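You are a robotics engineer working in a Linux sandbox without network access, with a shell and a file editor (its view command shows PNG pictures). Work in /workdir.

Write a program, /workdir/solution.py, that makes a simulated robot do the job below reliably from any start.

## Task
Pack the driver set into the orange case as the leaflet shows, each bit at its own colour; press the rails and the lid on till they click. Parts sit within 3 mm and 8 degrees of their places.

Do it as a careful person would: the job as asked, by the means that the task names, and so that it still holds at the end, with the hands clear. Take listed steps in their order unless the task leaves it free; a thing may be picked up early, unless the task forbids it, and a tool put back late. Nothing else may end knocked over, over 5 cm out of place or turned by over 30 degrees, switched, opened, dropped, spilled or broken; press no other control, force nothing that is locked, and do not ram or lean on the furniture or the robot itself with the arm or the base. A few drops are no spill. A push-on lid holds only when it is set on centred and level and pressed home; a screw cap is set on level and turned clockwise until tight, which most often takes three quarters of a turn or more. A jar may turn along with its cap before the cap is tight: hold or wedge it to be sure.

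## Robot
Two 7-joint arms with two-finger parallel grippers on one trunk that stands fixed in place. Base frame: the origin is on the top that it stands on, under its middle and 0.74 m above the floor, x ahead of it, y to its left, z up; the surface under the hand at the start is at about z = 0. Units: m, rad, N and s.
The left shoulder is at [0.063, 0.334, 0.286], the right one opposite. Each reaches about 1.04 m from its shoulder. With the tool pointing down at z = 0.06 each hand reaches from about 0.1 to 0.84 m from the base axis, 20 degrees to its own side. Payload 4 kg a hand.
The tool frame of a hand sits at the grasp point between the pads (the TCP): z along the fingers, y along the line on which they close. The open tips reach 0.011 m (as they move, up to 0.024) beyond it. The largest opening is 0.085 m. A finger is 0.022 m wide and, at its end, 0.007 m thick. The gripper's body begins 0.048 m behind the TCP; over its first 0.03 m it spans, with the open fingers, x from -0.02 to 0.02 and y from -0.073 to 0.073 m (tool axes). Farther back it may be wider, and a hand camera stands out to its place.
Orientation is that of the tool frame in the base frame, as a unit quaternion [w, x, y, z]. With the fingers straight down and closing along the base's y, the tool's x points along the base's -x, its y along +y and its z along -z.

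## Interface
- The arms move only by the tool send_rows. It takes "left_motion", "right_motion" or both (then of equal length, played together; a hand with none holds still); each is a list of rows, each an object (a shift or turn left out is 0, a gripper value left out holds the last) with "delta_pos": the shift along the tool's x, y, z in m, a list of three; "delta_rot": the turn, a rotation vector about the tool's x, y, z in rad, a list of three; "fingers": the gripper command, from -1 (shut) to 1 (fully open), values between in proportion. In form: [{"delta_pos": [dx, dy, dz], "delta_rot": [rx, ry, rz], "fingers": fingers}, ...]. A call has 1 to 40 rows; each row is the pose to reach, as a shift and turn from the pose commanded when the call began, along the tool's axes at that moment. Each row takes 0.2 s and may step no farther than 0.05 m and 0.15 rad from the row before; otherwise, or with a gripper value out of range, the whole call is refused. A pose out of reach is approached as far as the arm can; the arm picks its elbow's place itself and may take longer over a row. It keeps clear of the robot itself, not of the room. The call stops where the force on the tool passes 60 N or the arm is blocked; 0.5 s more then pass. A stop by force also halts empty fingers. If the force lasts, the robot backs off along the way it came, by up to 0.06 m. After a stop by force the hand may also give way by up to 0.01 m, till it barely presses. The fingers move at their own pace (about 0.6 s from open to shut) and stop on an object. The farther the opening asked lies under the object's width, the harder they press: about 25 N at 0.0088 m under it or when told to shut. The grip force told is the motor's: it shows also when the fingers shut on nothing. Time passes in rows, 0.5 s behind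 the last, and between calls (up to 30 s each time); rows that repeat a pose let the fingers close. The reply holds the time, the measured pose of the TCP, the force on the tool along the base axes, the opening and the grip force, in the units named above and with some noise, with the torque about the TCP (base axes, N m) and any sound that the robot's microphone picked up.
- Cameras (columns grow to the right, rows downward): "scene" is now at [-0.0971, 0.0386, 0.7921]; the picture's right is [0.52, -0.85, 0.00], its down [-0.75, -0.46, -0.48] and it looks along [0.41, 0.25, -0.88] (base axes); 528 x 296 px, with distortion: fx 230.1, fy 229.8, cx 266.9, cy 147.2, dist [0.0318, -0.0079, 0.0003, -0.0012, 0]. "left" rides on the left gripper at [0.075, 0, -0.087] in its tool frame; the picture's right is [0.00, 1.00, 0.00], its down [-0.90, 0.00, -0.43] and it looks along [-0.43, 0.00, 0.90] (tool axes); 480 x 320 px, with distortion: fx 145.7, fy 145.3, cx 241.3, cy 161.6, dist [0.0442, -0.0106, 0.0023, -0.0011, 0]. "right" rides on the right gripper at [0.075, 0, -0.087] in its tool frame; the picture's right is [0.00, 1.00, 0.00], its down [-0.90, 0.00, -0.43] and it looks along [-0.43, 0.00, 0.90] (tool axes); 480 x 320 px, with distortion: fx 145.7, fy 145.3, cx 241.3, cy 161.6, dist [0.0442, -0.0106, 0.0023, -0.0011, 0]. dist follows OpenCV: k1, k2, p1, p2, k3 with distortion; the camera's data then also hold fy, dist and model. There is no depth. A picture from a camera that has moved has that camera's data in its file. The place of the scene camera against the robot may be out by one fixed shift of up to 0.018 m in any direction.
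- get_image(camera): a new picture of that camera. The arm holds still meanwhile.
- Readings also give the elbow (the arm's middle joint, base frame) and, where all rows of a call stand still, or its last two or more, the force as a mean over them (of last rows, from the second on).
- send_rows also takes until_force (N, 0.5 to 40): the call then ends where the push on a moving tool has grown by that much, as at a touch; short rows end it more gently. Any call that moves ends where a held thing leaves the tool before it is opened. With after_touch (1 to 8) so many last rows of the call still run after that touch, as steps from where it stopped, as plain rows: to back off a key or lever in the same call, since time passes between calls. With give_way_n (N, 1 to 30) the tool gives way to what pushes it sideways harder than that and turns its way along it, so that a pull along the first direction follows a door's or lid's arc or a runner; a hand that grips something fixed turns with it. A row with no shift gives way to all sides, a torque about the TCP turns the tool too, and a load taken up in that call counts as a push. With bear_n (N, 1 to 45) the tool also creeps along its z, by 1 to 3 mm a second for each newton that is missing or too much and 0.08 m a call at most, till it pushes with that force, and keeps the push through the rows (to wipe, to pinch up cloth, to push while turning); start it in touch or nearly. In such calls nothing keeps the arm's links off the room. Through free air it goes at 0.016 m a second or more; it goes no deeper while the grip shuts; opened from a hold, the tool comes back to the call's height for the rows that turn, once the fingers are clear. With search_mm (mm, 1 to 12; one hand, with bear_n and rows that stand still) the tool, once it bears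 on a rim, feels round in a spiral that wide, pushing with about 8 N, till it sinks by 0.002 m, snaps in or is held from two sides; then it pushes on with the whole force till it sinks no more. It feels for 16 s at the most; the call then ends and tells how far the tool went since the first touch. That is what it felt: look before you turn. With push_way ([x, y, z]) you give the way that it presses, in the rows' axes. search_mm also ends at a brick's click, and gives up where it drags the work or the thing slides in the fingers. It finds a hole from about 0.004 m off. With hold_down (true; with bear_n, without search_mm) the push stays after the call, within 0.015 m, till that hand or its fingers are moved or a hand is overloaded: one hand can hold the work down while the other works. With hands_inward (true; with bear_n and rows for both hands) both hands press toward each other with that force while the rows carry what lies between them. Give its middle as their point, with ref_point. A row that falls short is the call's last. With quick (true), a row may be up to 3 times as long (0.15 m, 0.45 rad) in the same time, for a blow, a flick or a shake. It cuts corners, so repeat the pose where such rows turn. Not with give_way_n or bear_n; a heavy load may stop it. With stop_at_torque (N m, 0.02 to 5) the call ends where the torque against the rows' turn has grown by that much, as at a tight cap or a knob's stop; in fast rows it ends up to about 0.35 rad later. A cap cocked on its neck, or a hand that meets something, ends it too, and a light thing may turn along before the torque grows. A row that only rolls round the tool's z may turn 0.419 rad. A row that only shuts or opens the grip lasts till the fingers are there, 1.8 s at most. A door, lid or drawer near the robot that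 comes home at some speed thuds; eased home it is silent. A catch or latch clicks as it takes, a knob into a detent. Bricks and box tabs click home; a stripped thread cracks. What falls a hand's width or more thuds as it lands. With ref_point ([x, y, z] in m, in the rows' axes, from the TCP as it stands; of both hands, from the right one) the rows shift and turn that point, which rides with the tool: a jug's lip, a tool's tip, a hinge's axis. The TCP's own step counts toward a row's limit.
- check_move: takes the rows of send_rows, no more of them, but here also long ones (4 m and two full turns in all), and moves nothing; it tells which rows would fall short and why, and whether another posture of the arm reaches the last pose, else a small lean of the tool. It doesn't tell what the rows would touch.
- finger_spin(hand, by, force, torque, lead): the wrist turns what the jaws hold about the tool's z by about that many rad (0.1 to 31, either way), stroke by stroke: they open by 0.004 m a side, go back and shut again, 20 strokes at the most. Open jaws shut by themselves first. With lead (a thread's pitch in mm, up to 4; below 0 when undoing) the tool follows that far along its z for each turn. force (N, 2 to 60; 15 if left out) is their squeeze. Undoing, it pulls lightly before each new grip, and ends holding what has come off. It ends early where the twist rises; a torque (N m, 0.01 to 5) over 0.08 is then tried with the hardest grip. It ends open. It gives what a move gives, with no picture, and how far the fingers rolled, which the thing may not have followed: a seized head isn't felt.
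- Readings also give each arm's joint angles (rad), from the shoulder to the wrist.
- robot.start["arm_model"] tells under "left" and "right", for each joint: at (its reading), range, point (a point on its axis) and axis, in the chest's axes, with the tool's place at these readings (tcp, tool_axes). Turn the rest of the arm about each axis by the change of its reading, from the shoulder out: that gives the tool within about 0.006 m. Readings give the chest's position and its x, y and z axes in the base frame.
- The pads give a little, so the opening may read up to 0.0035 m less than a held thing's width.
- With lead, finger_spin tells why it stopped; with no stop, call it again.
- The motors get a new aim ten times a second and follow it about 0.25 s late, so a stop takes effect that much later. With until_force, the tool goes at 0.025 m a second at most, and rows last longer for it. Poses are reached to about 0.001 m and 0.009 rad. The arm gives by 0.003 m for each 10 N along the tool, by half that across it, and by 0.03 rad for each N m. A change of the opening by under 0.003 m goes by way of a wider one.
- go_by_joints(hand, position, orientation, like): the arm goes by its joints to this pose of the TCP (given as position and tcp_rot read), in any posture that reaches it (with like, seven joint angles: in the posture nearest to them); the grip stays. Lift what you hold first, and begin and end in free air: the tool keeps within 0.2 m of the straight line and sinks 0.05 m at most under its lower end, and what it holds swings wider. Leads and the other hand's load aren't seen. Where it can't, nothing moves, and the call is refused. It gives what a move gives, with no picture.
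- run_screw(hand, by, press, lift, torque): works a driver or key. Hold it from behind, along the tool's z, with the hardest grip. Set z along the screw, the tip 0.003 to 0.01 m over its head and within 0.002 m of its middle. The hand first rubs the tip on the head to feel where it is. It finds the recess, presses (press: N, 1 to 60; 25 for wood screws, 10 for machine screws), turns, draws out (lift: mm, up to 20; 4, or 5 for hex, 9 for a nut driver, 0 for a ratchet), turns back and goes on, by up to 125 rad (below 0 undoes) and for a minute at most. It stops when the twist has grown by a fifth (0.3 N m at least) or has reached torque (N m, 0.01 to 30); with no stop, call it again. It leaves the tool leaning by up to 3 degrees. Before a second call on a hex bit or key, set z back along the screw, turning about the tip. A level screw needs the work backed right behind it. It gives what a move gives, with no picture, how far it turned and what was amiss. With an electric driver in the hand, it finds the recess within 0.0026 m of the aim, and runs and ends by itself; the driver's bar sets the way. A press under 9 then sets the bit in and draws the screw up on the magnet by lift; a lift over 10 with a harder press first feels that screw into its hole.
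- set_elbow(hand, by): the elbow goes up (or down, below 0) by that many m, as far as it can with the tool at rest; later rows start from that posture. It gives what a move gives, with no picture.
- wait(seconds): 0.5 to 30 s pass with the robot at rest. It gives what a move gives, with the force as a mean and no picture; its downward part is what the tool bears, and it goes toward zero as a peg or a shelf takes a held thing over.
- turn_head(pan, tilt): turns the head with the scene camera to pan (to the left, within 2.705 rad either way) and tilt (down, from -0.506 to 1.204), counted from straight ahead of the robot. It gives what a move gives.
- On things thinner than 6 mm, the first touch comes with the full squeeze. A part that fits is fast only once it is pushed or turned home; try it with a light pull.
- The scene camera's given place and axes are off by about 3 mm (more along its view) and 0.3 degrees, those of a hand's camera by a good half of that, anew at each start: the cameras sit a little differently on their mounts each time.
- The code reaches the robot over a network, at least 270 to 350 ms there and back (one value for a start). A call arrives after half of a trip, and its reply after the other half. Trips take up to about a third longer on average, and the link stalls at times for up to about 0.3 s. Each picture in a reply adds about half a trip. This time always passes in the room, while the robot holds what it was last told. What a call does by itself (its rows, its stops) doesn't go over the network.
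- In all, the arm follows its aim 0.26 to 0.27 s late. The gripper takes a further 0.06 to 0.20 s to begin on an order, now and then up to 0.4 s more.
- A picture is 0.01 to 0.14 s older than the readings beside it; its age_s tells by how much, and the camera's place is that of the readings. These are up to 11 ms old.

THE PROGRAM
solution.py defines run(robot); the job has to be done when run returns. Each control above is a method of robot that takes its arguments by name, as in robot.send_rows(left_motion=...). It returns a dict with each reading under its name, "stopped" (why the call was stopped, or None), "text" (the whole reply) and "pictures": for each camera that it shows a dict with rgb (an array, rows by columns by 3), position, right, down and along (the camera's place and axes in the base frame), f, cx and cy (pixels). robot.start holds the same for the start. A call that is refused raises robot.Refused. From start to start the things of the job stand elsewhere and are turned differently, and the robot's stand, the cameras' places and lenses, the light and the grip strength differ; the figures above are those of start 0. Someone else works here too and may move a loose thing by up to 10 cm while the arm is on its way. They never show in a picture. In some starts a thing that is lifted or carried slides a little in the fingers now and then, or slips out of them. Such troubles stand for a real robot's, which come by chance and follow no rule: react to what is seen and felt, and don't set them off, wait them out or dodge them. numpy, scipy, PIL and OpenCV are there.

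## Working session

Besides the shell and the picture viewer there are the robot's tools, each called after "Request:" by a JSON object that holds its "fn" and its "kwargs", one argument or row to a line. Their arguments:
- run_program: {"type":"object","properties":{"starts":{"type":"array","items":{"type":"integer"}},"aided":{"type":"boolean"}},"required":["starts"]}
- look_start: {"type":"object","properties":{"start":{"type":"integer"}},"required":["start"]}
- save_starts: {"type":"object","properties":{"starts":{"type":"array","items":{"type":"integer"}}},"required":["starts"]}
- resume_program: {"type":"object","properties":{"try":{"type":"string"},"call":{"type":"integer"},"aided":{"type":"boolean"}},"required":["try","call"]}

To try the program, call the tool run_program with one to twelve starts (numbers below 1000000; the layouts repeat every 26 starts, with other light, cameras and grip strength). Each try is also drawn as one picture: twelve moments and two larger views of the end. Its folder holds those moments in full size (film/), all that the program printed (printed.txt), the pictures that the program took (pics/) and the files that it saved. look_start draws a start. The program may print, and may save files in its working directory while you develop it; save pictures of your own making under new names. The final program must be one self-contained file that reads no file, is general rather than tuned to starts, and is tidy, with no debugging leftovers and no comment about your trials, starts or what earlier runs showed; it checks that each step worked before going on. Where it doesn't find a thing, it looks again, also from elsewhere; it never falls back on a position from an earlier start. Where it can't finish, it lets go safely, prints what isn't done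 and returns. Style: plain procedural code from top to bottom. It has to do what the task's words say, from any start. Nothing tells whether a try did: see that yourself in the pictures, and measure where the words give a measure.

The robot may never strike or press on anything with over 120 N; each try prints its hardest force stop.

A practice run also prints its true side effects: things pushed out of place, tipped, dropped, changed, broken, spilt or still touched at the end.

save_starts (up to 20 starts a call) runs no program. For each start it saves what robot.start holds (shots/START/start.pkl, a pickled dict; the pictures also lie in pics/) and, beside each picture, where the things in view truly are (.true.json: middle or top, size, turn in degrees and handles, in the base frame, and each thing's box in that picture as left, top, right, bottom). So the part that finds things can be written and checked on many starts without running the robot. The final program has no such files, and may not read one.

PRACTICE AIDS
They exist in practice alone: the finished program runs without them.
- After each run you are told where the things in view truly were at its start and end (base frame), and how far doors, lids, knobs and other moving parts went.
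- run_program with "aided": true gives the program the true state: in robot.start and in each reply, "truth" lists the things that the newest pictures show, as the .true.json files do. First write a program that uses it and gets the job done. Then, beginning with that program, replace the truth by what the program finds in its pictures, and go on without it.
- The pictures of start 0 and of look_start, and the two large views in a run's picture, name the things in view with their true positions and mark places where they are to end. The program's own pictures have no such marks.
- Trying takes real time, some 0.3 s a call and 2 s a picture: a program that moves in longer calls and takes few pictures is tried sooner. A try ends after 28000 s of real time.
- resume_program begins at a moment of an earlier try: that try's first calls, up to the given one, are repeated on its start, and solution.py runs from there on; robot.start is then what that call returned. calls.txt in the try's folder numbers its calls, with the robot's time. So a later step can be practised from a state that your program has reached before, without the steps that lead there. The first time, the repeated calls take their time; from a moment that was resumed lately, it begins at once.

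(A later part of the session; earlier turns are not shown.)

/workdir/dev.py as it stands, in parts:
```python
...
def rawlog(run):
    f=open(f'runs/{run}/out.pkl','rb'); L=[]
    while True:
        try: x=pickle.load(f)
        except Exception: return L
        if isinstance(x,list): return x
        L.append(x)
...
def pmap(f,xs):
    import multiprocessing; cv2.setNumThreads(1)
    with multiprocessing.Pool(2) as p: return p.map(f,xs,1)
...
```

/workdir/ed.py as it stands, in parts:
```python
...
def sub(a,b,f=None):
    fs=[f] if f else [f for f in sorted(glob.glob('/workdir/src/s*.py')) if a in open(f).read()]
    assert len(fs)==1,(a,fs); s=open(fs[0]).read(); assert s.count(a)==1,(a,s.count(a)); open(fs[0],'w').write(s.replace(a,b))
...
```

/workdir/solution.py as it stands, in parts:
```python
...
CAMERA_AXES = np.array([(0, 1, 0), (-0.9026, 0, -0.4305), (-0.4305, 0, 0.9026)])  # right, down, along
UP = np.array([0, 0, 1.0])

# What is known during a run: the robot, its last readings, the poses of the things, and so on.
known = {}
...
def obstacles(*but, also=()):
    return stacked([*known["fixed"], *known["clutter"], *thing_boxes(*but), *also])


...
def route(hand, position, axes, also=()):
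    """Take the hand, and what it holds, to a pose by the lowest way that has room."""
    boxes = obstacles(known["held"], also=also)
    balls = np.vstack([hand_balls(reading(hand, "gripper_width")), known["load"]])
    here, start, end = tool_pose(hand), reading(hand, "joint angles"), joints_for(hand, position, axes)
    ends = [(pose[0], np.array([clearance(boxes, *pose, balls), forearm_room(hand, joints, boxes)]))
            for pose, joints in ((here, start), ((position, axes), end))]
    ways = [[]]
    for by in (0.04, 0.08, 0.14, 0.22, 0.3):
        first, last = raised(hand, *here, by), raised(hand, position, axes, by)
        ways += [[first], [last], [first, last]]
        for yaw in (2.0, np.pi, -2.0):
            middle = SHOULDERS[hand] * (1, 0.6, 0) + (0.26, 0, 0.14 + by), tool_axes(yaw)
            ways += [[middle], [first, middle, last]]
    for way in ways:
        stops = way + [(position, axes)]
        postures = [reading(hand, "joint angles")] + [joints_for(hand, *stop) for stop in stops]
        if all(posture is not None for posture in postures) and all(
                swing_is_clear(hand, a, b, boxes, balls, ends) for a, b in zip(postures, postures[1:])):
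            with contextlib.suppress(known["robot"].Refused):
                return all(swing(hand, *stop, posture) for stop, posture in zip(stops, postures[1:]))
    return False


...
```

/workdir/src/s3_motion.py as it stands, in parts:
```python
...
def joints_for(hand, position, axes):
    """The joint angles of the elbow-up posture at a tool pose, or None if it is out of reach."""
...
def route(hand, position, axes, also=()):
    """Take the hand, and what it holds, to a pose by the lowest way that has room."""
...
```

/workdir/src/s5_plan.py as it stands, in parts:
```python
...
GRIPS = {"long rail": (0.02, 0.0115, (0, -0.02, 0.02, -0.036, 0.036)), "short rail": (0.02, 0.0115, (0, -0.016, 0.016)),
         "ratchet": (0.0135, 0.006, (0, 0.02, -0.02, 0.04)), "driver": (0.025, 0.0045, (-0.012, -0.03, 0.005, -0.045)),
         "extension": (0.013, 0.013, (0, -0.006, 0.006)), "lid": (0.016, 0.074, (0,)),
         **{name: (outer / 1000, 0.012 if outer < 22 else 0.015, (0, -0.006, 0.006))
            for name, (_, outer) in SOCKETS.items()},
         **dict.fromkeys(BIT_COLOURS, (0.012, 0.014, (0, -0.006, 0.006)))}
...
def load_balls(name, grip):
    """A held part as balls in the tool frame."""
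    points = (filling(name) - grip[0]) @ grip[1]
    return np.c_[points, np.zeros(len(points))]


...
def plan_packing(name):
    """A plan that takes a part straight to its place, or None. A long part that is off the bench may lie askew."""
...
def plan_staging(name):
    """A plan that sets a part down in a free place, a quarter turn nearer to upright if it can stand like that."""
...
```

```bash
cd /workdir && cat ed.py && cat src/s2_vision.py
```

```text
import glob
def sub(a,b,f=None):
    fs=[f] if f else [f for f in sorted(glob.glob('/workdir/src/s*.py')) if a in open(f).read()]
    assert len(fs)==1,(a,fs); s=open(fs[0]).read(); assert s.count(a)==1,(a,s.count(a)); open(fs[0],'w').write(s.replace(a,b))
def put(text,name=None):
    "replace the function (named, or first defined in text) by text"
    import re
    name=name or re.search(r'def (\w+)\(',text)[1]
    for f in sorted(glob.glob('/workdir/src/s*.py')):
        s=open(f).read(); m=re.search(r'^def %s\(.*\n(?:(?:[ \t].*)?\n)*'%name,s,re.M)
        if m:
            tail=s[m.end():]; t=text.strip('\n')
            open(f,'w').write((s[:m.start()]+(t+'\n\n\n' if t else '')+tail).rstrip('\n')+'\n'); return
    raise KeyError(name)

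# ---------------------------------------------------------------- geometry


def wrap(angle):
    return (angle + np.pi) % (2 * np.pi) - np.pi


def about_z(yaw):
    c, s = np.cos(yaw), np.sin(yaw)
    return np.array([[c, -s, 0], [s, c, 0], [0, 0, 1]])


def to_world(pose, points):
    return np.asarray(points) @ about_z(pose[3]).T + pose[:3]


def to_local(pose, points):
    return (np.asarray(points) - pose[:3]) @ about_z(pose[3])


def raster(low, high, level, cell):
    """Points of a level plane between two corners; columns run along x and rows along y."""
    x, y = np.meshgrid(np.arange(low[0], high[0], cell), np.arange(low[1], high[1], cell))
    return np.dstack([x, y, np.full_like(x, level)])


# ---------------------------------------------------------------- pictures


def features(rgb):
    """Lightness, red against green and yellow against blue; each is zero on lit wood."""
    red, green, blue = np.moveaxis(np.float32(rgb) / np.float32(WOOD), -1, 0)
    root = np.sqrt((red + 2 * green + blue) / 4 + 0.1)
    return np.stack([root - np.float32(1.1 ** 0.5), (red - green) / root, ((red + green) / 2 - blue) / root], -1)


def make_view(picture, camera, hues):
    """A picture with its camera's data, balanced on the bench's wood: the commonest hue in the camera's tally."""
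    rgb = np.float32(picture["rgb"]) + 2
    red, blue = np.log(rgb[..., 0] / rgb[..., 1]), np.log(rgb[..., 2] / rgb[..., 1])
    warm = (rgb[..., 1] > 60) & (rgb[..., 0] < 250) & (red - blue > 0.15) & (red < 0.4)
    counts, reds, blues = np.histogram2d(red[warm], blue[warm], 50, [[-0.1, 0.4], [-0.6, 0]])
    hues += counts
    i, j = np.unravel_index(cv2.GaussianBlur(hues, (0, 0), 2).argmax(), hues.shape)
    wood = warm & (abs(red - reds[i] - 0.005) < 0.04) & (abs(blue - blues[j] - 0.006) < 0.08)
    if wood.any():
        rgb *= np.float32(WOOD) / np.median(rgb[wood], 0)
    return {"camera": camera, "rgb": rgb, "eye": np.array(picture["position"], float),
            "axes": np.array([picture["right"], picture["down"], picture["along"]], float),
            "focal": np.array([picture["f"], picture.get("fy", picture["f"])]),
            "centre": np.array([picture["cx"], picture["cy"]]), "dist": picture.get("dist", np.zeros(5))}


def matte(view):
    """The view with the highlights on steel dimmed to plain grey."""
    return {**view, "rgb": view["rgb"] / np.maximum(view["rgb"].min(-1, keepdims=True) / GREY[2], 1)}


def remount(view, mount):
    """The view with its camera shifted (mount[:3]) and turned (mount[3:]) along its own axes."""
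    turn = Rotation.from_rotvec(mount[3:]).as_matrix()
    return {**view, "eye": view["eye"] + mount[:3] @ view["axes"], "axes": turn.T @ view["axes"]}


def project(view, points):
    """Pixels of points, and whether the picture shows them."""
    ahead = (points - view["eye"]) @ view["axes"].T
    depth = np.maximum(ahead[..., 2], 1e-3)
    x, y = np.clip(ahead[..., 0] / depth, -1.8, 1.8), np.clip(ahead[..., 1] / depth, -1.3, 1.3)
    k1, k2, p1, p2, k3 = view["dist"]
    r = x * x + y * y
    gain = 1 + r * (k1 + r * (k2 + r * k3))
    pixels = np.stack([x * gain + 2 * p1 * x * y + p2 * (r + 2 * x * x),
                       y * gain + p1 * (r + 2 * y * y) + 2 * p2 * x * y], -1) * view["focal"] + view["centre"]
    rows, columns = view["rgb"].shape[:2]
    shown = ((pixels > 1) & (pixels < (columns - 2, rows - 2))).all(-1)
    if "range" in view:
        shown &= depth < view["range"][np.int32((y + 1.31) * 50), np.int32((x + 1.81) * 50)]
    return np.float32(pixels), shown


def sample(view, points):
    pixels, shown = project(view, points)
    return np.maximum(cv2.remap(view["rgb"], pixels, None, cv2.INTER_CUBIC), 0), shown


def cast(points, eye, level):
    """Where points appear on a level plane when seen from the eye."""
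    return (eye + (points - eye) * ((level - eye[2]) / (points[:, 2] - eye[2]))[:, None])[:, :2]


def faces_away(corners, eye):
    """Whether a solid is a flat face, with its corners anticlockwise, that shows its back to the eye."""
    normal = np.cross(corners[1] - corners[0], corners[2] - corners[0])
    return abs((corners - corners[0]) @ normal).max() < 1e-15 and (eye - corners[0]) @ normal < 0


def paint(solids, eye, plane, ground=WOOD):
    """How solids look from the eye, drawn on a raster of their own frame."""
    cell = plane[0, 1, 0] - plane[0, 0, 0]
    canvas = np.full((3 * plane.shape[0], 3 * plane.shape[1], 3), ground, np.uint8)
    for colour, *corners in solids:
        if faces_away(corners[0], eye):
            continue
        hulls = [cv2.convexHull(np.float32((cast(c, eye, plane[0, 0, 2]) - plane[0, 0, :2]) * 3 / cell + 1))
                 for c in corners]
        hull = hulls[0] if len(hulls) == 1 else cv2.intersectConvexConvex(*hulls)[1]
        if hull is not None and (abs(hull) < 1e5).all():
            cv2.fillPoly(canvas, [np.int32(np.round(hull))], colour)
    return cv2.resize(np.float32(canvas), plane.shape[1::-1], interpolation=cv2.INTER_AREA)


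def match_edges(view, solids, pose, reach, ground=WOOD):
    """Slide the painted thing's edges across the picture's, up to `reach` pixels to each side.

    Gives for each edge point its place and normal, the ray along which it was found and how alike it looked.
    """
    eye = to_local(pose, view["eye"])
    corners = corners_of(solids)
    level = corners[:, 2].mean()
    cell = np.linalg.norm(eye - (0, 0, level)) / view["focal"][0] / 3
    outline = cast(corners, eye, level)
    half, slide = 6, int(3 * reach)
    plane = raster(outline.min(0) - 12 * cell, outline.max(0) + 12 * cell, level, cell)
    drawing = paint(solids, eye, plane, ground)
    rows, columns = np.nonzero(cv2.Canny(np.uint8(drawing), 30, 60))
    rows, columns = rows[::1 + len(rows) // 900], columns[::1 + len(rows) // 900]
    sharp = cv2.GaussianBlur(drawing, (0, 0), 1.2)
    gx, gy = (cv2.Sobel(sharp, -1, *order)[rows, columns] for order in ((1, 0), (0, 1)))
    angle = np.arctan2(2 * (gx * gy).sum(1), (gx * gx - gy * gy).sum(1)) / 2
    normals = np.c_[np.cos(angle), np.sin(angle), 0 * angle]
    points = plane[rows, columns]
    lines = points[:, None] + normals[:, None] * cell * np.arange(-half - slide, half + slide + 1)[:, None]
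    cells = np.float32((lines[:, slide:-slide, :2] - plane[0, 0, :2]) / cell)
    expected = np.diff(features(cv2.remap(cv2.GaussianBlur(drawing, (0, 0), 1.8), cells, None, cv2.INTER_LINEAR)), axis=1)
    colours, shown = sample(view, to_world(pose, lines))
    seen = np.lib.stride_tricks.sliding_window_view(np.diff(features(colours), axis=1), 2 * half, axis=1)
    power = (expected ** 2).sum((1, 2))[:, None] + 1e-9
    alike = np.einsum("nkc,nsck->ns", expected, seen) / np.sqrt(power * ((seen ** 2).sum((2, 3)) + 0.1 * power))
    shifts = np.arange(-slide, slide + 1)
    best = (alike * (1 - 0.3 * (shifts / slide) ** 2))[:, 1:-1].argmax(1) + 1
    before, peak, after = (alike[np.arange(len(best)), best + k] for k in (-1, 0, 1))
    shift = shifts[best] + np.clip((after - before) / np.maximum(4 * peak - 2 * before - 2 * after, 1e-6), -1, 1)
    rays = (to_world(pose, points + normals * cell * shift[:, None]) - view["eye"]) @ view["axes"].T
    keep = shown.all(1)
    return {"points": points[keep], "normals": normals[keep], "rays": rays[keep], "pixel": 3 * cell,
            "weights": np.clip(2 * peak[keep] - 0.8, 0, 1), "alike": alike[keep, slide], "share": keep.mean()}


def edge_errors(view, edges, pose):
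    """Weighted distances, in pixels, of matched edges from where the pose puts them."""
    eye = to_local(pose, view["eye"])
    rays = edges["rays"] @ view["axes"] @ about_z(pose[3])
    found = eye + rays * ((edges["points"][:, 2] - eye[2]) / rays[:, 2])[:, None]
    return edges["weights"] * ((found - edges["points"]) * edges["normals"]).sum(1) / edges["pixel"]


def fit(views, solids, pose, free=(0, 1, 3), ground=WOOD, reaches=(4, 2, 1)):
    """Refine the free entries of a pose on the views; also tell how well the thing matches there (up to 1)."""
    pose = np.array(pose, float)
    steps = np.diag([0.001, 0.001, 0.001, 0.02])[list(free)]
    for reach in reaches:
        matches = [match_edges(view, solids, pose, reach, ground) for view in views]

        def errors(change):
            return np.concatenate([edge_errors(view, edges, pose + change @ steps)
                                   for view, edges in zip(views, matches)] + [0.1 * change])

        pose = pose + least_squares(errors, np.zeros(len(free)), loss="soft_l1", f_scale=0.3, ftol=1e-4).x @ steps
    alike = np.concatenate([edges["alike"] for edges in matches])
    return pose, alike.mean() if max(edges["share"] for edges in matches) > 0.2 else 0.0


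def fit_mount(views, solids, pose):
    """The error of a hand camera's mount that makes its views of one thing agree."""
    steps = np.array([0.001, 0.001, 0.0005, 0.02] + [0.002] * 3 + [0.003] * 3)
    values = np.r_[pose, np.zeros(6)]
    prior = np.array([0, 0, 10, 0, 1, 1, 1, 1, 1, 1])
    for reach in (5, 2, 1):
        matches = [match_edges(remount(view, values[4:]), solids, values[:4], reach) for view in views]

        def errors(scaled):
            trial = scaled * steps
            return np.concatenate([edge_errors(remount(view, trial[4:]), edges, trial[:4])
                                   for view, edges in zip(views, matches)] + [prior * scaled])

        values = least_squares(errors, values / steps, loss="soft_l1", f_scale=0.3).x * steps
    return values[4:], values[:4]


def preference(view, pose, corners, first, second):
    """By how much the view, round these corners, is more like the first solids than the second; 0 if out of sight."""
    eye, level = to_local(pose, view["eye"]), corners[:, 2].mean()
    outline = cast(corners, eye, level)
    plane = raster(outline.min(0) - 0.004, outline.max(0) + 0.004, level, 0.001)
    colours, shown = sample(view, to_world(pose, plane))
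    images = features([colours] + [cv2.GaussianBlur(paint(solids, eye, plane), (0, 0), 1) for solids in (first, second)])
    weights = cv2.GaussianBlur(np.float32(np.linalg.norm(images[1] - images[2], axis=-1) > 0.05), (0, 0), 1.5)
    if weights[shown].sum() <= weights.sum() / 2:
        return 0.0
    values = images[:, shown] - np.average(images[:, shown], 1, weights[shown])[:, None]
    alike = np.corrcoef((values * np.sqrt(weights[shown, None])).reshape(3, -1))[0]
    return alike[1] - alike[2]


def mosaic(views, plane):
    """The plane's colours, each taken from the views that see it most steeply, and where any does."""
    total, weights = np.float32(WOOD) * 1e-6, 1e-6
    for view in views:
        colours, shown = sample(view, plane)
        offset = view["eye"] - plane
        steep = offset[..., 2] / np.linalg.norm(offset, axis=-1)
        weight = cv2.blur(np.float32(cv2.erode(np.uint8(shown), np.ones((9, 9)))), (9, 9)) * steep ** 16
        total, weights = total + colours * weight[..., None], weights + weight[..., None]
    return np.float32(total / weights), weights[..., 0] > 1e-4


def detail(rgb, width):
    values = features(rgb)
    return values - cv2.GaussianBlur(values, (0, 0), width)


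def likeness_map(views, solids, plane, yaws, ground=WOOD):
    """How much each place of the plane looks like the thing from above, and at which of the yaws."""
    cell = plane[0, 1, 0] - plane[0, 0, 0]
    eye = np.array([0, 0, np.median([view["eye"][2] for view in views])])
    size = np.linalg.norm(cast(corners_of(solids), eye, plane[0, 0, 2]), axis=1).max()
    half = int(size / cell) + 5
    patch = raster([-half * cell] * 2, [(half + 0.5) * cell] * 2, plane[0, 0, 2], cell)
    colours, known = mosaic(views, plane)
    image = cv2.copyMakeBorder(detail(colours, 4), *[half] * 4, cv2.BORDER_CONSTANT)
    energy = (image ** 2).sum(-1)
    maps = []
    for yaw in yaws:
        turned = [(colour, *[c @ about_z(yaw).T for c in corners]) for colour, *corners in solids]
        template = detail(cv2.GaussianBlur(paint(turned, eye, patch, ground), (0, 0), 0.8), 4)
        power = (template ** 2).sum(-1)
        support = cv2.dilate(np.float32(power > 0.004 * power.max()), np.ones((3, 3)))
        maps.append(cv2.matchTemplate(image, template, cv2.TM_CCORR) / np.sqrt(
            power.sum() * (cv2.matchTemplate(energy, support, cv2.TM_CCORR) + 0.2 * power.sum())))
    return np.max(maps, 0) * known, np.array(yaws)[np.argmax(maps, 0)]


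def oddity_map(views, plane, levels):
    """How surely something small stands at each place: at these levels it differs from its surroundings in all views."""
    total, weights = 0, 0.15
    for view in views:
        rgb = np.uint8(np.clip(0.8 * cv2.GaussianBlur(view["rgb"], (0, 0), 0.8), 0, 255))
        odd = np.linalg.norm((features(rgb) - features(cv2.medianBlur(rgb, 19))) * (0.5, 1, 1), axis=-1)
        odd = np.float32(cv2.GaussianBlur(odd, (0, 0), 0.8))
        values, shown = zip(*[sample({**view, "rgb": odd}, plane + level * UP) for level in levels])
        weight = np.all(shown, 0) * (view["eye"][2] / np.linalg.norm(view["eye"] - plane, axis=-1)) ** 5
        total, weights = total + weight * np.log(np.mean(values, 0) / 0.01 + 0.3), weights + weight
    values = cv2.GaussianBlur(np.float32(total / weights), (0, 0), 1)
    ring = cv2.circle(np.zeros((21, 21), np.uint8), (10, 10), 10, 1)
    return values - percentile_filter(values, 85, footprint=ring) / 2


def border_contrast(views, poses, inside, outside, channel):
    """For each pose, how much brighter one colour channel is at the inside points than at the outside ones."""
    turns = np.array([about_z(yaw) for yaw in poses[:, 3]])
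    total, count = 0, 0.2 * len(inside)
    for view in views:
        (bright, shown), (dim, also) = (sample(view, poses[:, None, :3] + points @ turns.transpose(0, 2, 1))
                                        for points in (inside, outside))
        step = np.log((bright[..., channel] + 10) / (dim[..., channel] + 10))
        total = total + (np.clip(step, -0.1, 0.25) * (shown & also)).sum(1)
        count = count + (shown & also).sum(1)
    return total / count / 0.25


def pose_grid(xs, ys, yaws):
    return np.array(list(itertools.product(xs, ys, [0], yaws)))


def leaflet_contrast(views, poses, width):
    """How well a leaning white sheet shows at each pose: the middle of its front edge, x pointing to its back."""
    def border(inset):
        along, up = np.linspace(-0.2, 0.2, 14), np.linspace(0.02, 0.3, 10)
        spots = [(y, inset) for y in along] + [(y, 0.32 - inset) for y in along]
        spots += [(side * (0.21 - inset), s) for s in up for side in (-1, 1)]
        return np.array([(s * np.sin(LEAFLET_LEAN), y, s * np.cos(LEAFLET_LEAN)) for y, s in spots])

    return border_contrast(views, poses, border(width), border(-width), 2)


def refine_leaflet(views, pose):
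    for width in (0.012, 0.004, 0.004):
        near = pose + width * pose_grid(*[np.linspace(-5, 5, 15)] * 2, np.linspace(-10, 10, 9))
        pose = near[leaflet_contrast(views, near, width).argmax()]
    return pose


def find_leaflets(views):
    poses = pose_grid(np.arange(0.3, 0.8, 0.015), np.arange(-1, 1, 0.015), np.linspace(-0.24, 0.24, 7))
    scores = leaflet_contrast(views, poses, 0.015)
    leaflets = []
    while scores.max() > 0.45:
        leaflets.append(refine_leaflet(views, poses[scores.argmax()]))
        scores[abs(poses[:, 1] - leaflets[-1][1]) < 0.4] = 0
    return leaflets


def find_wall(views, nearest):
    """Pose of the foot of the wall behind the bench, no nearer than given."""
    line = np.c_[np.zeros(60), np.linspace(-0.9, 0.9, 60), np.zeros(60)]
    poses = pose_grid(np.arange(nearest, nearest + 0.2, 0.004), [0], np.linspace(-0.2, 0.2, 41))
    return poses[border_contrast(views, poses, line - (0.008, 0, 0), line + (0.008, 0, 0), 0).argmax()]
```

```bash
cd /workdir && cat src/s4_find.py
```

```text
# ---------------------------------------------------------------- finding things

# The ways a part may rest, as turns from upright about x, then y. A tipped rail stands on its square end, a fallen
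# ratchet lies with its head raised, and a long part leans when the fingers have to come at it from one side.
RESTS = {"upright": (0, 0), "tipped": (0, -np.pi / 2), "inverted": (0, np.pi),
         "on its left": (-np.pi / 2, 0), "on its right": (np.pi / 2, 0),
         "face down": (np.pi, 0.07), "face left": (-np.pi / 2, 0.05), "face right": (np.pi / 2, 0.05),
         "face half left": (-2.44, 0.07), "face half right": (2.44, 0.07),
         "leaning left": (-0.4, 0), "leaning right": (0.4, 0)}
# The match that a close look must reach for a thing to count as seen, fallen over and upright.
LEAST_MATCH_FALLEN = 0.29
LEAST_MATCH = {"case": 0.5, "lid": 0.33, "ratchet": 0.55, "driver": 0.42, "extension": 0.55, **dict.fromkeys(RAILS, 0.4),
               **dict.fromkeys(SOCKETS, 0.5), **dict.fromkeys(BIT_COLOURS, 0.25)}
# The colour that tells a part from the bench, where it is not steel's.
TINTS = {"lid": BLACK, "ratchet": RED, "driver": TEAL, **dict.fromkeys(RAILS, BLACK), **BIT_COLOURS}


def is_round(name):
    return name in SOCKETS or name in BIT_COLOURS or name == "extension"


def fallen_rests(name):
    """The ways in which a part may come to rest other than upright."""
    special = {"lid": [], "driver": [], "extension": ["tipped"], "ratchet": [rest for rest in RESTS if "face" in rest]}
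    return special.get(name, ["tipped", "inverted"] + ["on its left", "on its right"] * (name in RAILS))


@functools.cache
def rest_frame(name, rest):
    """The shift and the axes that take the upright shape to this way of resting."""
    axes = Rotation.from_euler("xy", RESTS[rest]).as_matrix()
    corners, body = corners_of(SHAPES[name]) @ axes.T, corners_of(SHAPES[name][:4]) @ axes.T
    middle = (body.min(0) + body.max(0)) / 2
    return -np.r_[middle[:2], corners[:, 2].min()] * (rest != "upright"), axes


def shape_of(name, rest=None):
    rest = rest or known["rests"][name]
    shift, axes = rest_frame(name, rest)
    lying = name in LYING_SHAPES and rest in fallen_rests(name) and rest != "inverted"
    solids = LYING_SHAPES[name] if lying else SHAPES[name]
    return [(colour, *[c @ axes.T + shift for c in corners]) for colour, *corners in solids]


def place_of(name, case):
    """The pose of a part that is packed into a case at that pose."""
    holder, x, y, z, _ = PLACES[name]
    base = case if holder == "case" else place_of(holder, case)
    return np.r_[to_world(base, np.array([x, y, z]) / 1000), base[3]]


def case_with(parts):
    """The case with these parts in their places; of the clear lid only the handle shows."""
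    return SHAPES["case"] + [(colour, corners + place_of(name, np.zeros(4))[:3]) for name in PLACES if name in parts
                             for colour, corners in SHAPES[name][-1 if name == "lid" else 0:]]


def remember(name, pose, rest="upright"):
    known["poses"][name], known["rests"][name] = pose, rest
    known["clutter"] = [box for box in known["clutter"] if distances(stacked([box]), pose[None, :3] + 0.005 * UP) > 0]
    if name == "case":
        for part in known["packed"]:
            remember(part, place_of(part, pose))


def survey(low, high):
    """Views from above that cover the bench between two corners."""
    xs, ys = (np.linspace(a, b, 1 + round((b - a) / 0.19)) for a, b in zip(low, high))
    points = np.array([(x, y, 0) for row, y in enumerate(ys) for x in xs[::1 if row % 2 else -1]])
    views = [look_at(point, 0.28) for point in points[distances(stacked(known["fixed"]), points) > 0]]
    return [view for view in views if view]


def close_look(name, pose, yaw=None):
    height, distance = (0.07, 0.21) if name in ("lid", "case") else (0.025, 0.165)
    return look_at(pose[:3] + height * UP, distance, yaw=yaw)


def steepest(views, point, count):
    """The views that show a point most nearly from above."""
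    showing = [view for view in views if project(view, point)[1]]
    return sorted(showing, key=lambda view: np.hypot(*(view["eye"] - point)[:2]) / view["eye"][2])[:count]


def open_plane(low, high, level, *but):
    """A raster over the bench, and which of its cells no known thing stands on."""
    plane = raster(low, high, level, 0.002)
    coarse = plane[::3, ::3] * (1, 1, 0) + 0.01 * UP
    boxes = stacked(known["fixed"] + thing_boxes(*but))
    room = np.array([distances(boxes, row) for row in coarse])
    return plane, np.kron(room, np.ones((3, 3)))[:plane.shape[0], :plane.shape[1]] > 0.002


def guesses(name, views, low, high, count):
    """The open places where the views show something most like the upright thing, as (score, pose), best first."""
    if not views:
        return []
    solids = case_with(known["packed"]) if name == "case" else SHAPES[name]
    marks, ground = (solids[1:3], solids[0][0]) if name == "lid" else (solids, WOOD)
    plane, free = open_plane(low, high, corners_of(marks)[:, 2].mean(), name, *known["packed"])
    yaws = [0] if is_round(name) else np.linspace(0, np.pi if name == "lid" else 2 * np.pi, 48, endpoint=False)
    scores, turns = likeness_map(views, marks, plane, yaws, ground)
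    scores = scores * free
    found = []
    while len(found) < count and scores.max() > 0.15:
        cell = np.unravel_index(scores.argmax(), scores.shape)
        near, pose = steepest(views, plane[cell], 3), np.r_[plane[cell][:2], 0, turns[cell]]
        if near:
            pose, score = fit(near, solids, pose, reaches=(3, 1, 1))
            found.append((score, pose))
        scores[np.linalg.norm(plane - plane[cell], axis=-1) < 0.022] = 0
    return sorted(found, key=lambda guess: -guess[0])


def oddities(views, low, high, levels, count):
    """Poses of the open places where something small stands out most, best first."""
    plane, free = open_plane(low, high, 0)
    scores = oddity_map(views, plane, levels) * cv2.erode(np.uint8(free), np.ones((5, 5)))
    found = []
    while len(found) < count and scores.max() > 0.6:
        spot = plane[np.unravel_index(scores.argmax(), scores.shape)]
        found.append(np.r_[spot, 0])
        scores[np.linalg.norm(plane - spot, axis=-1) < 0.025] = 0
    return found


def shaft_contrast(view, pose):
    """How clearly a shaft shows in front of the driver's handle."""
    strip = to_world(pose, raster((0.026, -0.008), (0.058, 0.0085), 0.011, 0.001))
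    return abs(np.median(np.diff(features(sample(view, strip)[0]), axis=0), axis=1)).sum()


def supports(name, spot, within):
    """What a part may rest on within this distance of a spot, as (height, colour), the bench first."""
    found = [(0.0, WOOD)]
    for holder in ("block", "case", *RAILS, "lid"):
        if holder != name and holder in known["poses"]:
            box = box_around(known["poses"][holder], corners_of(SHAPES[holder][:3]))
            if distances(stacked([box]), np.r_[spot[:2], box[0][2]][None]) < within:
                found.append((box[0][2] + box[2][2], WOOD if holder in ("block", "lid") else FOAM))
    return found


def has_its_marks(name, views, pose, rest):
    """Whether a bit or the ratchet has its own hue, and the ratchet shows its dark ring only when face up."""
    foot, axes = part_frame(name, pose, rest)

    def colour_round(x, diameter, z):
        ring = foot + prism(disc(x, diameter), z) @ axes.T
        return np.median(features(sample((steepest(views, ring.mean(0), 1) or views)[0], ring[None])[0][0]), 0)

    def is_hue(wanted, seen):
        hue = complex(*seen[1:])
        errors = {colour: abs(np.angle(hue / complex(*features(rgb)[1:]))) for colour, rgb in BIT_COLOURS.items()}
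        return errors[wanted] < min(errors.values()) + 0.15 and abs(hue) > 0.12

    if name == "ratchet":
        top = 16 * (rest == "upright")
        ringed = colour_round(-50, 21, top)[0] - colour_round(-50, 13, top)[0] > 0.12
        return is_hue("red", colour_round(10, 6, 8)) and rest != ("face down" if ringed else "upright")
    return name not in BIT_COLOURS or is_hue(name, colour_round(0, 9.4, 27))


def least_match(name, rest, views):
    """The match that a thing must reach to count as seen; views from the sides match less well."""
    if rest == "upright" and len(views) == 1:
        return LEAST_MATCH[name]
    return max(LEAST_MATCH_FALLEN, 0.65 * LEAST_MATCH[name] * (rest == "upright"))


def measure(name, views, pose, rest="upright"):
    """The thing's pose in close views, and by how much its match there exceeds the least one asked.

    One view leaves the height as given.
    """
    solids = case_with(known["packed"]) if name == "case" else shape_of(name, rest)
    lying = is_round(name) and rest == "tipped"
    views = [matte(view) if lying else view for view in views]
    free = [0, 1] + [2] * (len(views) > 1) + [3] * (lying or not is_round(name))
    ground = [colour for level, colour in supports(name, pose, 0) if level < max(pose[2], 0) + 0.013][-1]
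    pose, score = fit(views, solids, pose, free, ground)
    if name == "driver":
        reverse = np.r_[to_world(pose, (-0.042, 0, 0)), pose[3] + np.pi]
        if shaft_contrast(views[0], reverse) > shaft_contrast(views[0], pose):
            pose, score = fit(views, solids, reverse, free, ground)
    return pose, score - least_match(name, rest, views) * (1 if ground == WOOD else 0.75)


def shows_packed(name, view):
    """Over 0 if the view shows the part in its place, under 0 if it shows the place empty."""
    others = [part for part in known["packed"] if part != name]
    corners = corners_of(SHAPES[name]) + place_of(name, np.zeros(4))[:3]
    return preference(view, known["poses"]["case"], corners, case_with(others + [name]), case_with(others))


def inspect(name):
    """Look closely at a thing where it was last seen; tells whether it is still there."""
    pose, rest = known["poses"][name], known["rests"][name]
    view = close_look(name, pose)
    if view is None:
        return False
    pose, margin = measure(name, [view], pose, rest)
    there = margin > 0 and has_its_marks(name, [view], pose, rest)
    if there:
        remember(name, pose, rest)
    return there


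def find_upright(names, views, low, high):
    """Find one thing, or several sockets, by close looks at the places that the views make likeliest."""
    ranked = sorted((guess for name in names for guess in guesses(name, views, low, high, 4 + len(names))),
                    key=lambda guess: -guess[0])
    spots = [pose for score, pose in ranked if score > 0.5 * LEAST_MATCH[names[0]]]
    if is_round(names[0]):
        odd = oddities(views, low, high, (0.008, 0.028, 0.05), 10)
        spots = spots + odd if names[0] in SOCKETS else odd + spots
    table, visited = [], []
    for spot in spots:
        if len(table) < len(names) and all(np.hypot(*(spot - other)[:2]) > 0.015 for other in visited):
            visited.append(spot)
            view = close_look(names[0], spot)
            row = [measure(name, [view], spot) for name in names if view]
            if any(margin > 0 for _, margin in row):
                table.append(row)
    if table:
        for row, column in zip(*linear_sum_assignment([[-margin for _, margin in row] for row in table])):
            remember(names[column], table[row][column][0])


def find_block(views, colours):
    """Find the row of collars of these colours, and with it the block; each collar is told by its colour."""
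    plane, free = open_plane(*BENCH, 0.03, "block", *colours)
    picture = mosaic(views, plane)[0]
    around = cv2.medianBlur(np.uint8(np.clip(picture, 0, 255)), 15)
    tints = (features(cv2.GaussianBlur(picture, (0, 0), 1.2)) - features(around)) * (0.5, 1, 1) * free[..., None]
    wanted = features([BIT_COLOURS[colour] for colour in colours]) * (0.5, 1, 1)
    wanted /= np.linalg.norm(wanted, axis=1, keepdims=True)
    fits = np.float32(tints @ wanted.T / np.sqrt((tints ** 2).sum(-1, keepdims=True) + 0.1 ** 2))
    padded = np.pad(np.maximum(fits, 0) ** 4, ((50, 50), (50, 50), (0, 0)))
    holes = np.c_[(np.arange(8) - 3.5) * 0.026, np.zeros(8), np.full(8, 0.008)]
    best = (0,)
    for yaw in np.arange(0, np.pi, 0.025):
        shifts = np.int32(np.round(holes @ about_z(yaw).T / 0.002)) + 50
        layers = [padded[row:row + len(fits), column:column + fits.shape[1]] for column, row, _ in shifts]
        scores = functools.reduce(np.maximum, layers) @ np.full(len(colours), 1 / len(colours), np.float32)
        cell = np.unravel_index(scores.argmax(), scores.shape)
        if scores[cell] > best[0]:
            best = scores[cell], np.r_[plane[cell][:2], 0, yaw], np.array([layer[cell] for layer in layers])
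    if best[0] < 0.4:
        return
    _, block, table = best
    remember("block", block)
    for hole, colour in zip(*linear_sum_assignment(table, maximize=True)):
        remember(colours[colour], np.r_[to_world(block, holes[hole]), block[3]])


def find_clutter(views):
    """Boxes round the things on the bench that are no part of the job."""
    plane, free = open_plane(*BENCH, 0)
    plane, free = plane[::2, ::2], cv2.erode(np.uint8(free), np.ones((11, 11)))[::2, ::2]
    heights = np.zeros(free.shape)
    for level in np.arange(0.01, 0.16, 0.01):
        votes, count = 0, 0.01
        for view in views:
            colours, shown = sample(view, plane + level * UP)
            light, red, yellow = np.moveaxis(features(colours), -1, 0)
            shown &= np.linalg.norm((view["eye"] - plane)[..., :2], axis=-1) < 0.5
            shaded_wood = (light < -0.1) & (0.08 * yellow < red) & (red < 0.4 * yellow)
            odd = ((light < -0.35) | (np.hypot(red, yellow) > 0.17)) & ~shaded_wood
            votes, count = votes + (shown & odd), count + shown
        heights[(votes / count > 0.7) & (count > 2) & (heights > level - 0.025)] = level
    solid = cv2.morphologyEx(np.uint8(heights > 0), cv2.MORPH_CLOSE, np.ones((3, 3)))
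    number, labels = cv2.connectedComponents(cv2.morphologyEx(solid * free, cv2.MORPH_OPEN, np.ones((3, 3))))
    boxes = []
    for cells in (labels == label for label in range(1, number)):
        if cells.sum() > 25:
            boxes.append(box_around(np.zeros(4), np.r_[plane[cells], plane[cells] + heights[cells, None] * UP]))
    return boxes


def calibrate(hand, surveyed):
    """Find how the hand's camera sits on its mount, from views of the case from all sides."""
    case = known["poses"]["case"]
    views = [remount(view, known["mounts"][hand]) for view in steepest(surveyed, case[:3], 3) if view["camera"] == hand]
    for quarter, distance in enumerate((0.17, 0.26, 0.17, 0.26)):
        aside = to_world(case, (0.06 * (quarter % 2), 0, 0.02))
        views.append(look_at(aside, distance, hand, case[3] + quarter * np.pi / 2, slant=0.15))
    views = [view for view in views if view and view["camera"] == hand]
    if len(views) < 3:
        return False
    mount, case = fit_mount(views, SHAPES["case"], case)
    if min(match_edges(remount(view, mount), SHAPES["case"], case, 1)["alike"].mean() for view in views) < 0.4:
        return False
    known["mounts"][hand] = known["mounts"][hand] + mount
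    remember("case", case)
    return True


def map_room(views, leaflets):
    known["fixed"] = robot_boxes() + room_boxes(leaflets, find_wall(views, max([0.45] + [x for x, *_ in leaflets]) + 0.17))


def explore():
    """Map the room, calibrate the hands' cameras and find the things; tells whether the work can begin."""
    robot, views = known["robot"], []
    for hand in SHOULDERS:
        glide(hand, np.r_[reading(hand, "position")[:2], 0.38], opening=LOOKING_GAP, step=0.04)
    for hand in SHOULDERS:
        park(hand)
    for pan in (-0.3, 0.3):
        note(robot.turn_head(pan=pan, tilt=1.0))
        views.append(snap("scene"))
    leaflets = find_leaflets(views)
    map_room(views, leaflets)
    for _ in range(3):
        known["clutter"] = [box_around(np.zeros(4), np.c_[BENCH, (0, TALLEST)])]
        views = survey(*SURVEYED)
        for name in ("case", "lid"):
            for _, pose in guesses(name, views, *BENCH, 4)[:1]:
                remember(name, pose)
        known["clutter"] = find_clutter(views)
        if "case" in known["poses"] and calibrate("left", views) and calibrate("right", views):
            break
    else:
        return False
    known["fixed"] = robot_boxes()
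    views = [remount({**view, "range": clear_range(view, LOOKING_GAP)}, known["mounts"][view["camera"]]) for view in views]
    map_room(views, [refine_leaflet(views, pose) for pose in leaflets])
    views = known["surveyed"] = [{**view, "range": clear_range(view, LOOKING_GAP)} for view in views]
    for name in ("lid", *RAILS, "ratchet", "driver"):
        for _, pose in guesses(name, views, *BENCH, 4)[:1]:
            remember(name, pose)
    find_block(views, list(BIT_COLOURS))
    known["clutter"] = find_clutter(views)
    find_upright(list(SOCKETS), views, *BENCH)
    find_upright(["extension"], views, *BENCH)
    known["clutter"] = find_clutter(views)
    locate("lid")
    return True


def search_upright(name, last):
    """Find a thing that somebody has moved: round its last pose, else anywhere on the bench."""
    areas = [SURVEYED] if last is None else [np.clip(last[:2] + [[-0.09], [0.09]], *SURVEYED), SURVEYED]
    for low, high in areas:
        views = survey(low, high)
        low, high = np.clip([low - 0.2, high + 0.2], *BENCH)
        if views and name in BIT_COLOURS:
            find_block(views, [colour for colour in BIT_COLOURS if colour not in known["packed"]])
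            if name in known["poses"] and not inspect(name):
                del known["poses"][name]
        elif views:
            find_upright([name], views, low, high)
        if name in known["poses"]:
            return True
    return False


def rough_poses(name, rest, view, spot, level, ground):
    """Where near a spot, on a support of this height and colour, the view looks most like the part."""
    solids, lying = shape_of(name, rest), is_round(name) and rest == "tipped"
    size = np.linalg.norm(corners_of(solids)[:, :2], axis=1).max()
    marks, ground = (solids[1:3], solids[0][0]) if name == "lid" else (solids, ground)
    plane = raster(spot[:2] - 2 * size - 0.02, spot[:2] + 2 * size + 0.02, corners_of(marks)[:, 2].mean(), 0.002)
    view = {**(matte(view) if lying else view), "eye": view["eye"] - level * UP}
    pointed = lying or not is_round(name)
    scores, turns = likeness_map([view], marks, plane, np.arange(40 if pointed else 1) * np.pi / 20, ground)
    scores += np.linalg.norm(plane[..., :2] - spot[:2], axis=-1) < size + 0.01
    poses = []
    for _ in range(3 if pointed else 1):
        cell = np.unravel_index(scores.argmax(), scores.shape)
        poses += turns_of(np.r_[plane[cell][:2], level, turns[cell]], 2 if pointed else 1)
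        scores[np.linalg.norm(plane - plane[cell], axis=-1) < 0.4 * size] = -1
    return poses


def settle(name, pose, rest):
    """The pose let down onto its support or into a hole there, and how far its height was from that."""
    top = supports(name, pose, 0)[-1][0]
    depth = PLACES[name][4] / 1000 if top > 0.019 else 0.01
    level = min([top] if rest == "tipped" else [top, max(top - depth, 0)], key=lambda z: abs(z - pose[2]))
    gap = abs(level - pose[2])
    return np.r_[pose[:2], level if gap < 0.004 else max(pose[2], 0), pose[3]], gap


def likeliest_rest(name, views, spot):
    """How a part that has fallen near a spot lies there, as (margin, pose, rest); the first view is from above."""
    rests = ["upright"] + fallen_rests(name)
    others = [pose for other, pose in known["poses"].items() if other != name and is_round(other) == is_round(name)]
    options = [(-1.0, None, None)]
    for rest, (level, ground) in itertools.product(rests, supports(name, spot, 0.015 if is_round(name) else 0.05)):
        last = [known["poses"][name]] if name in known["poses"] and rest == known["rests"][name] else []
        for start in last + rough_poses(name, rest, views[0], spot, level, ground):
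            pose, margin = measure(name, views, start, rest)
            pose, gap = settle(name, pose, rest)
            alone = all(np.linalg.norm((pose - other)[:3]) > 0.008 for other in others)
            if alone and has_its_marks(name, views, pose, rest):
                options.append((margin - 10 * min(gap, 0.006), pose, rest))
    return max(options, key=lambda option: option[0] + least_match(name, option[2], views))


def examine(name, spot):
    """Look at a spot from above and from four sides for a part that may rest there in any way."""
    for _ in range(2):
        view = close_look(name, np.r_[spot[:2], supports(name, spot, 0)[-1][0]])
        margin, pose, _ = likeliest_rest(name, [view], spot) if view else (-1, None, None)
        if margin < -0.13:
            return False
        if np.hypot(*(pose[:2] - spot[:2])) < 0.03:
            break
        spot = pose
    views, heading = [view], np.arctan2(*view["axes"][0, 1::-1])
    for side, turn in ((0, 1), (2, 1), (1, 0), (3, 0)):
        aside = to_world(np.r_[pose[:3], heading + side * np.pi / 2], (0.085, 0, 0))
        views.append(close_look(name, aside, heading + turn * np.pi / 2))
    margin, pose, rest = likeliest_rest(name, [view for view in views if view], pose)
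    found = margin > -0.1 * (name in known["unfound"])  # a part not found before may lie aslant and match less well
    if found:
        remember(name, pose, rest)
    return found


def newcomers(name, before, after):
    """Spots where something of the part's colour has turned up between two views from one place, plainest first."""
    plane = raster(after["eye"][:2] - 0.25, after["eye"][:2] + 0.25, 0.015, 0.002)
    (old, shown), (new, also) = sample(before, plane), sample(after, plane)
    shown = cv2.erode(np.uint8(shown & also), np.ones((5, 5))) > 0
    old *= np.median(new[shown], 0) / np.median(old[shown], 0)
    old, new = (features(cv2.GaussianBlur(rgb, (0, 0), 0.8)) for rgb in (old, new))
    change = np.linalg.norm(new - np.clip(new, cv2.erode(old, None), cv2.dilate(old, None)), axis=-1)
    tints, wanted = new * (0.3, 1, 1), features(TINTS.get(name, STEEL)) * (0.3, 1, 1)
    strength = np.linalg.norm(tints, axis=-1) + 1e-6
    alike = np.maximum(tints @ wanted / strength / np.linalg.norm(wanted), 0)
    if known["case_view"] and before is not known["case_view"]:
        shown &= (abs(to_local(known["poses"]["case"], plane)[..., :2]) > (0.1, 0.08)).any(-1)
    scores = cv2.GaussianBlur(np.float32(np.clip(strength * alike ** 2 - 0.05, 0, change) * shown), (0, 0), 2.5)
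    spots = []
    while len(spots) < 6 and scores.max() > 0.035:
        spots.append(plane[np.unravel_index(scores.argmax(), scores.shape)])
        scores[np.linalg.norm(plane - spots[-1], axis=-1) < 0.035] = 0
    return spots


def search_fallen(name, point):
    """Find a fallen part by what has changed since earlier views, beginning with those nearest to a point."""
    earlier, examined = filter(None, [known["case_view"], *known["surveyed"]]), []
    for before in sorted(earlier, key=lambda view: np.hypot(*(view["eye"] - point)[:2])):
        hand = before["camera"]
        if travel(hand, *before["tool"]) and glide(hand, opening=LOOKING_GAP):
            for spot in newcomers(name, before, snap(hand)):
                if all(np.linalg.norm(spot - other) > 0.012 for other in examined):
                    examined.append(spot)
                    if examine(name, spot):
                        return True
    return False


def locate(name):
    """Make sure where a thing is and how it rests: where it was last seen, else wherever it has got to."""
    last, fell_at = known["poses"].get(name), known["strayed"].get(name)
    if last is not None and (inspect(name) if fell_at is None else examine(name, last)):
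        return True
    known["poses"].pop(name, None)
    if fell_at is not None:
        return search_fallen(name, fell_at) or search_upright(name, last)
    return search_upright(name, last) or name in PLACES and last is not None and search_fallen(name, last[:3])
```

```bash
cd /workdir && python - <<'E'
from ed import *
sub('''    boxes = obstacles(known["held"], also=also)
''','''    boxes = obstacles(known["held"], also=[BENCH_BOX, *also])
''')
sub('''UP = np.array([0, 0, 1.0])
''','''UP = np.array([0, 0, 1.0])
BENCH_BOX = (-UP, np.eye(3), (2, 2, 1), 0)
''')
E
cat src/s*.py harness.py inject.py > solution.py && python -c "import solution" && python -m pyflakes --version 2>/dev/null; cat runs/021_start105/calls.txt | head -3; ls runs/021_start105
```

```text
1 1.3 s send_rows
2 2.5 s send_rows
3 7.2 s go_by_joints
calls.txt
film
film.png
out.pkl
pics
printed.txt
solution.py
```

```bash
cd /workdir && cat dev.py; ls *.py *.sh | tr '\n' ' '
```

```text
import sys,glob,pickle,time,re
import cam
from cam import save,mont
for f in sorted(glob.glob('/workdir/src/s*.py')): exec(compile(open(f).read(),f,'exec'))
np.set_printoptions(precision=2,suppress=True,linewidth=200)
NM={'orange driver case':'case','eight millimetre socket':'socket 8','ten millimetre socket':'socket 10','twelve millimetre socket':'socket 12','fourteen millimetre socket':'socket 14','seventeen millimetre socket':'socket 17','extension bar':'extension','teal bit driver':'driver','long bit rail':'long rail','short bit rail':'short rail','clear case lid':'lid','long beech block':'block'}
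def nm(n): return NM.get(n,n.replace(' collar bit',''))
def tp(t): return np.array([*t['centre'][:2],t['foot_top_z'][0],np.radians(t['yaw'])])
def vlog(run):
    out=[]
    for p in cam.log(run):
        v=make_view(p,p['hand']); t=p['tag'].split(':'); v['tag']=t[0]; v['name']=nm(t[-1]); v['truth']={nm(k):t for k,t in p['truth'].items()}; v['st']=p['st']; out.append(v)
    return out
def u8(a): return np.clip(a,0,255).astype(np.uint8)
def pair(v,solids,pose,hx,hy,level,cell,ground=WOOD):
    pl=raster((-hx,-hy),(hx,hy),level,cell); a=u8(sample(v,to_world(pose,pl))[0]); b=u8(paint(solids,to_local(pose,v['eye']),pl,ground))
    e=cv2.Canny(b,30,60)>0; c=a.copy(); c[e]=c[e]//2+np.uint8([0,127,127]); return c[::-1]
def Lazy(v): return v
def at(v):
    "restore state at view v and give it its range"
    import copy; known.clear(); known.update(copy.deepcopy(v['state'])); known.setdefault('unfound',[])
    if 'range' not in v: v['range']=clear_range(v,0 if known['held'] else reading(v['camera'],'gripper_width'))
    return v
def rawlog(run):
    f=open(f'runs/{run}/out.pkl','rb'); L=[]
    while True:
        try: x=pickle.load(f)
        except Exception: return L
        if isinstance(x,list): return x
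        L.append(x)
def plog(run):
    out=[]; L=rawlog(run)
    if run<'013':
        pos={int(m[1]):np.array(eval(m[2])) for m in re.finditer(r'# (\d+) \S+ [lr] \S+ (\[.*?\])',open(f'runs/{run}/printed.txt').read())}
        for h in('left','right'):
            b=np.median([pos[p['call']-1]-0.0302*p['down']-0.1108*p['along']-p['position'] for p in L if p['hand']==h and p['tag'] in('cal','survey')],0)
            for p in L:
                if p['hand']==h: p['position']=p['position']+b
    H={h:np.zeros((50,50)) for h in('left','right','scene')}
    for p in L:
        v=make_view(p,p['hand'],H[p['hand']]); t=p['tag'].split(':'); v['tag']=t[0]; v['name']=t[-1]
        for k in ('truth','stack','call','poses','eye','axes','state','tool'):
            if k in p: v[k]=p[k]
        if 'state' in p and p['hand']!='scene': v=Lazy(v)
        out.append(v)
    return out
def setup(run):
    M,T=pickle.load(open('tmp/cal.pkl','rb'))[run]; V=[remount(v,M[v['camera']]) for v in plog(run)]
    sc=[v for v in V if v['tag']=='scene']; L=find_leaflets(sc); w=find_wall(sc,max(l[0] for l in L)+0.17)
    known.clear(); known.update(poses={},fixed=robot_boxes()+room_boxes(L,w),clutter=[],rests={},packed=[],held=None,failures=[],hand='left',fallen=set())
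    for v in V:
        if v['camera']!='scene': v['range']=clear_range(v,0.03)
    return V,[v for v in V if v['tag']=='survey'],T,L,w
RUNS=list(pickle.load(open('tmp/cal.pkl','rb')))
def pmap(f,xs):
    import multiprocessing; cv2.setNumThreads(1)
    with multiprocessing.Pool(2) as p: return p.map(f,xs,1)
def falls(fn='tmp/f26.pkl'):
    F=pickle.load(open(fn,'rb'))
    for f in F:
        for k in('re','old','close'):
            for v in f[k]: v['rgb']=np.float32(v['rgb'])
    return F
def use(f):
    import copy; known.clear(); known.update(copy.deepcopy(f['state']))
def crop(v,c,h=0.035,res=0.0005,label=''):
    c=np.array(c); im=u8(sample(v,raster(c[:2]-h,c[:2]+h-res/2,c[2],res))[0])[::-1].copy(); cv2.putText(im,label,(0,10),0,0.35,(255,255,255)); return im
cam.py cr.py dev.py ed.py ex.sh exp3.py exp4.py fell.py harness.py inject.py lib0.py lib1.py lib2.py ln.sh mk23.py mk26.py mk40.py pk.py seg.py sl.py sm.sh solution.py sum9.py t1.py t10.py t11.py t12.py t13.py t14.py t15.py t16.py t17.py t18.py t19.py t2.py t20.py t21.py t22.py t23.py t24.py t25.py t27.py t28.py t29.py t3.py t30.py t31.py t32.py t33.py t34.py t35.py t36.py t37.py t38.py t39.py t4.py t40.py t41.py t42.py t43.py t44.py t45.py t46.py t47.py t48.py t49.py t5.py t50.py t51.py t6.py t7.py t8.py t9.py test_ho.py up.py vw.py wd.py 
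```

```bash
cd /workdir && cat > t52.py <<'E'
from dev import *
import copy
START=pickle.load(open(sorted(glob.glob('shots/*/start.pkl'))[0],'rb'))
class Fake:
    start=START; n=0
    class Refused(Exception): pass
    def go_by_joints(s,hand,position,like,orientation):
        s.n+=1; return {hand+'_position':position,hand+'_tcp_rot':orientation,hand+'_joint angles':like,'text':'','stopped':None}
def job(run):
    global BENCH_BOX
    L=rawlog(run); out=[]
    for m in re.finditer(r'M pick>still_there \| (.*?) \| (.*?) pic (\d+)',open(f'runs/{run}/printed.txt').read()):
        name,rest,i=m[1],m[2],int(m[3])
        if rest=='upright' and i%7: continue
        def load():
            known.clear(); known.update(copy.deepcopy(L[i]['state'])); known['robot']=Fake()
        load()
        try: plan=plan_packing(name) or plan_staging(name)
        except KeyError: continue
        if not plan: continue
        hand,grip,src,tgt=plan; res=[]
        for z in (-5,-1):
            load(); BENCH_BOX=(z*UP,np.eye(3),(2,2,1),0)
            known['readings'].update(known['robot'].go_by_joints(hand,src['hover'],joints_for(hand,src['hover'],src['axes']),np.roll(Rotation.from_matrix(src['axes']).as_quat(),1)))
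            known['readings'][hand+'_gripper_width']=GRIPS[name][0]
            known.update(held=name,load=load_balls(name,grip)); known['robot'].n=0
            ok=route(hand,tgt['hover'],tgt['axes']); res.append(known['robot'].n if ok else 'X')
        out.append((name,rest,*res))
    return out
runs=[d.split('/')[1] for d in sorted(glob.glob('runs/018*')+glob.glob('runs/019*')+glob.glob('runs/02*'))]
import collections
R=sum(pmap(job,runs),[]); print(collections.Counter((r[1]=='upright',r[2],r[3]) for r in R))
E
export OMP_NUM_THREADS=1; time python t52.py
```

```text
multiprocessing.pool.RemoteTraceback: 
"""
Traceback (most recent call last):
  File "/workdir/t52.py", line 11, in job
    L=rawlog(run); out=[]
  File "/workdir/dev.py", line 25, in rawlog
    f=open(f'runs/{run}/out.pkl','rb'); L=[]
FileNotFoundError: [Errno 2] No such file or directory: 'runs/018_start52/out.pkl'
"""

The above exception was the direct cause of the following exception:

Traceback (most recent call last):
  File "/workdir/t52.py", line 32, in <module>
    R=sum(pmap(job,runs),[]); print(collections.Counter((r[1]=='upright',r[2],r[3]) for r in R))
          ~~~~^^^^^^^^^^
  File "/workdir/dev.py", line 57, in pmap
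    with multiprocessing.Pool(2) as p: return p.map(f,xs,1)
                                              ~~~~~^^^^^^^^
FileNotFoundError: [Errno 2] No such file or directory: 'runs/018_start52/out.pkl'

real	1m23.739s
user	1m49.803s
sys	0m2.769s
```

```bash
cd /workdir && sed -i "s#sorted(glob.glob('runs/018\*')+glob.glob('runs/019\*')+glob.glob('runs/02\*'))#sorted(glob.glob('runs/019*/out.pkl')+glob.glob('runs/02*/out.pkl'))#" t52.py && export OMP_NUM_THREADS=1; time python t52.py
```

```text
Counter({(False, 1, 1): 44, (True, 1, 1): 26, (True, 2, 2): 12, (False, 2, 2): 9, (False, 4, 4): 8, (True, 3, 3): 6, (False, 3, 3): 5, (True, 4, 4): 2, (True, 5, 5): 1})
real	1m8.989s
user	1m31.890s
sys	0m0.513s
```

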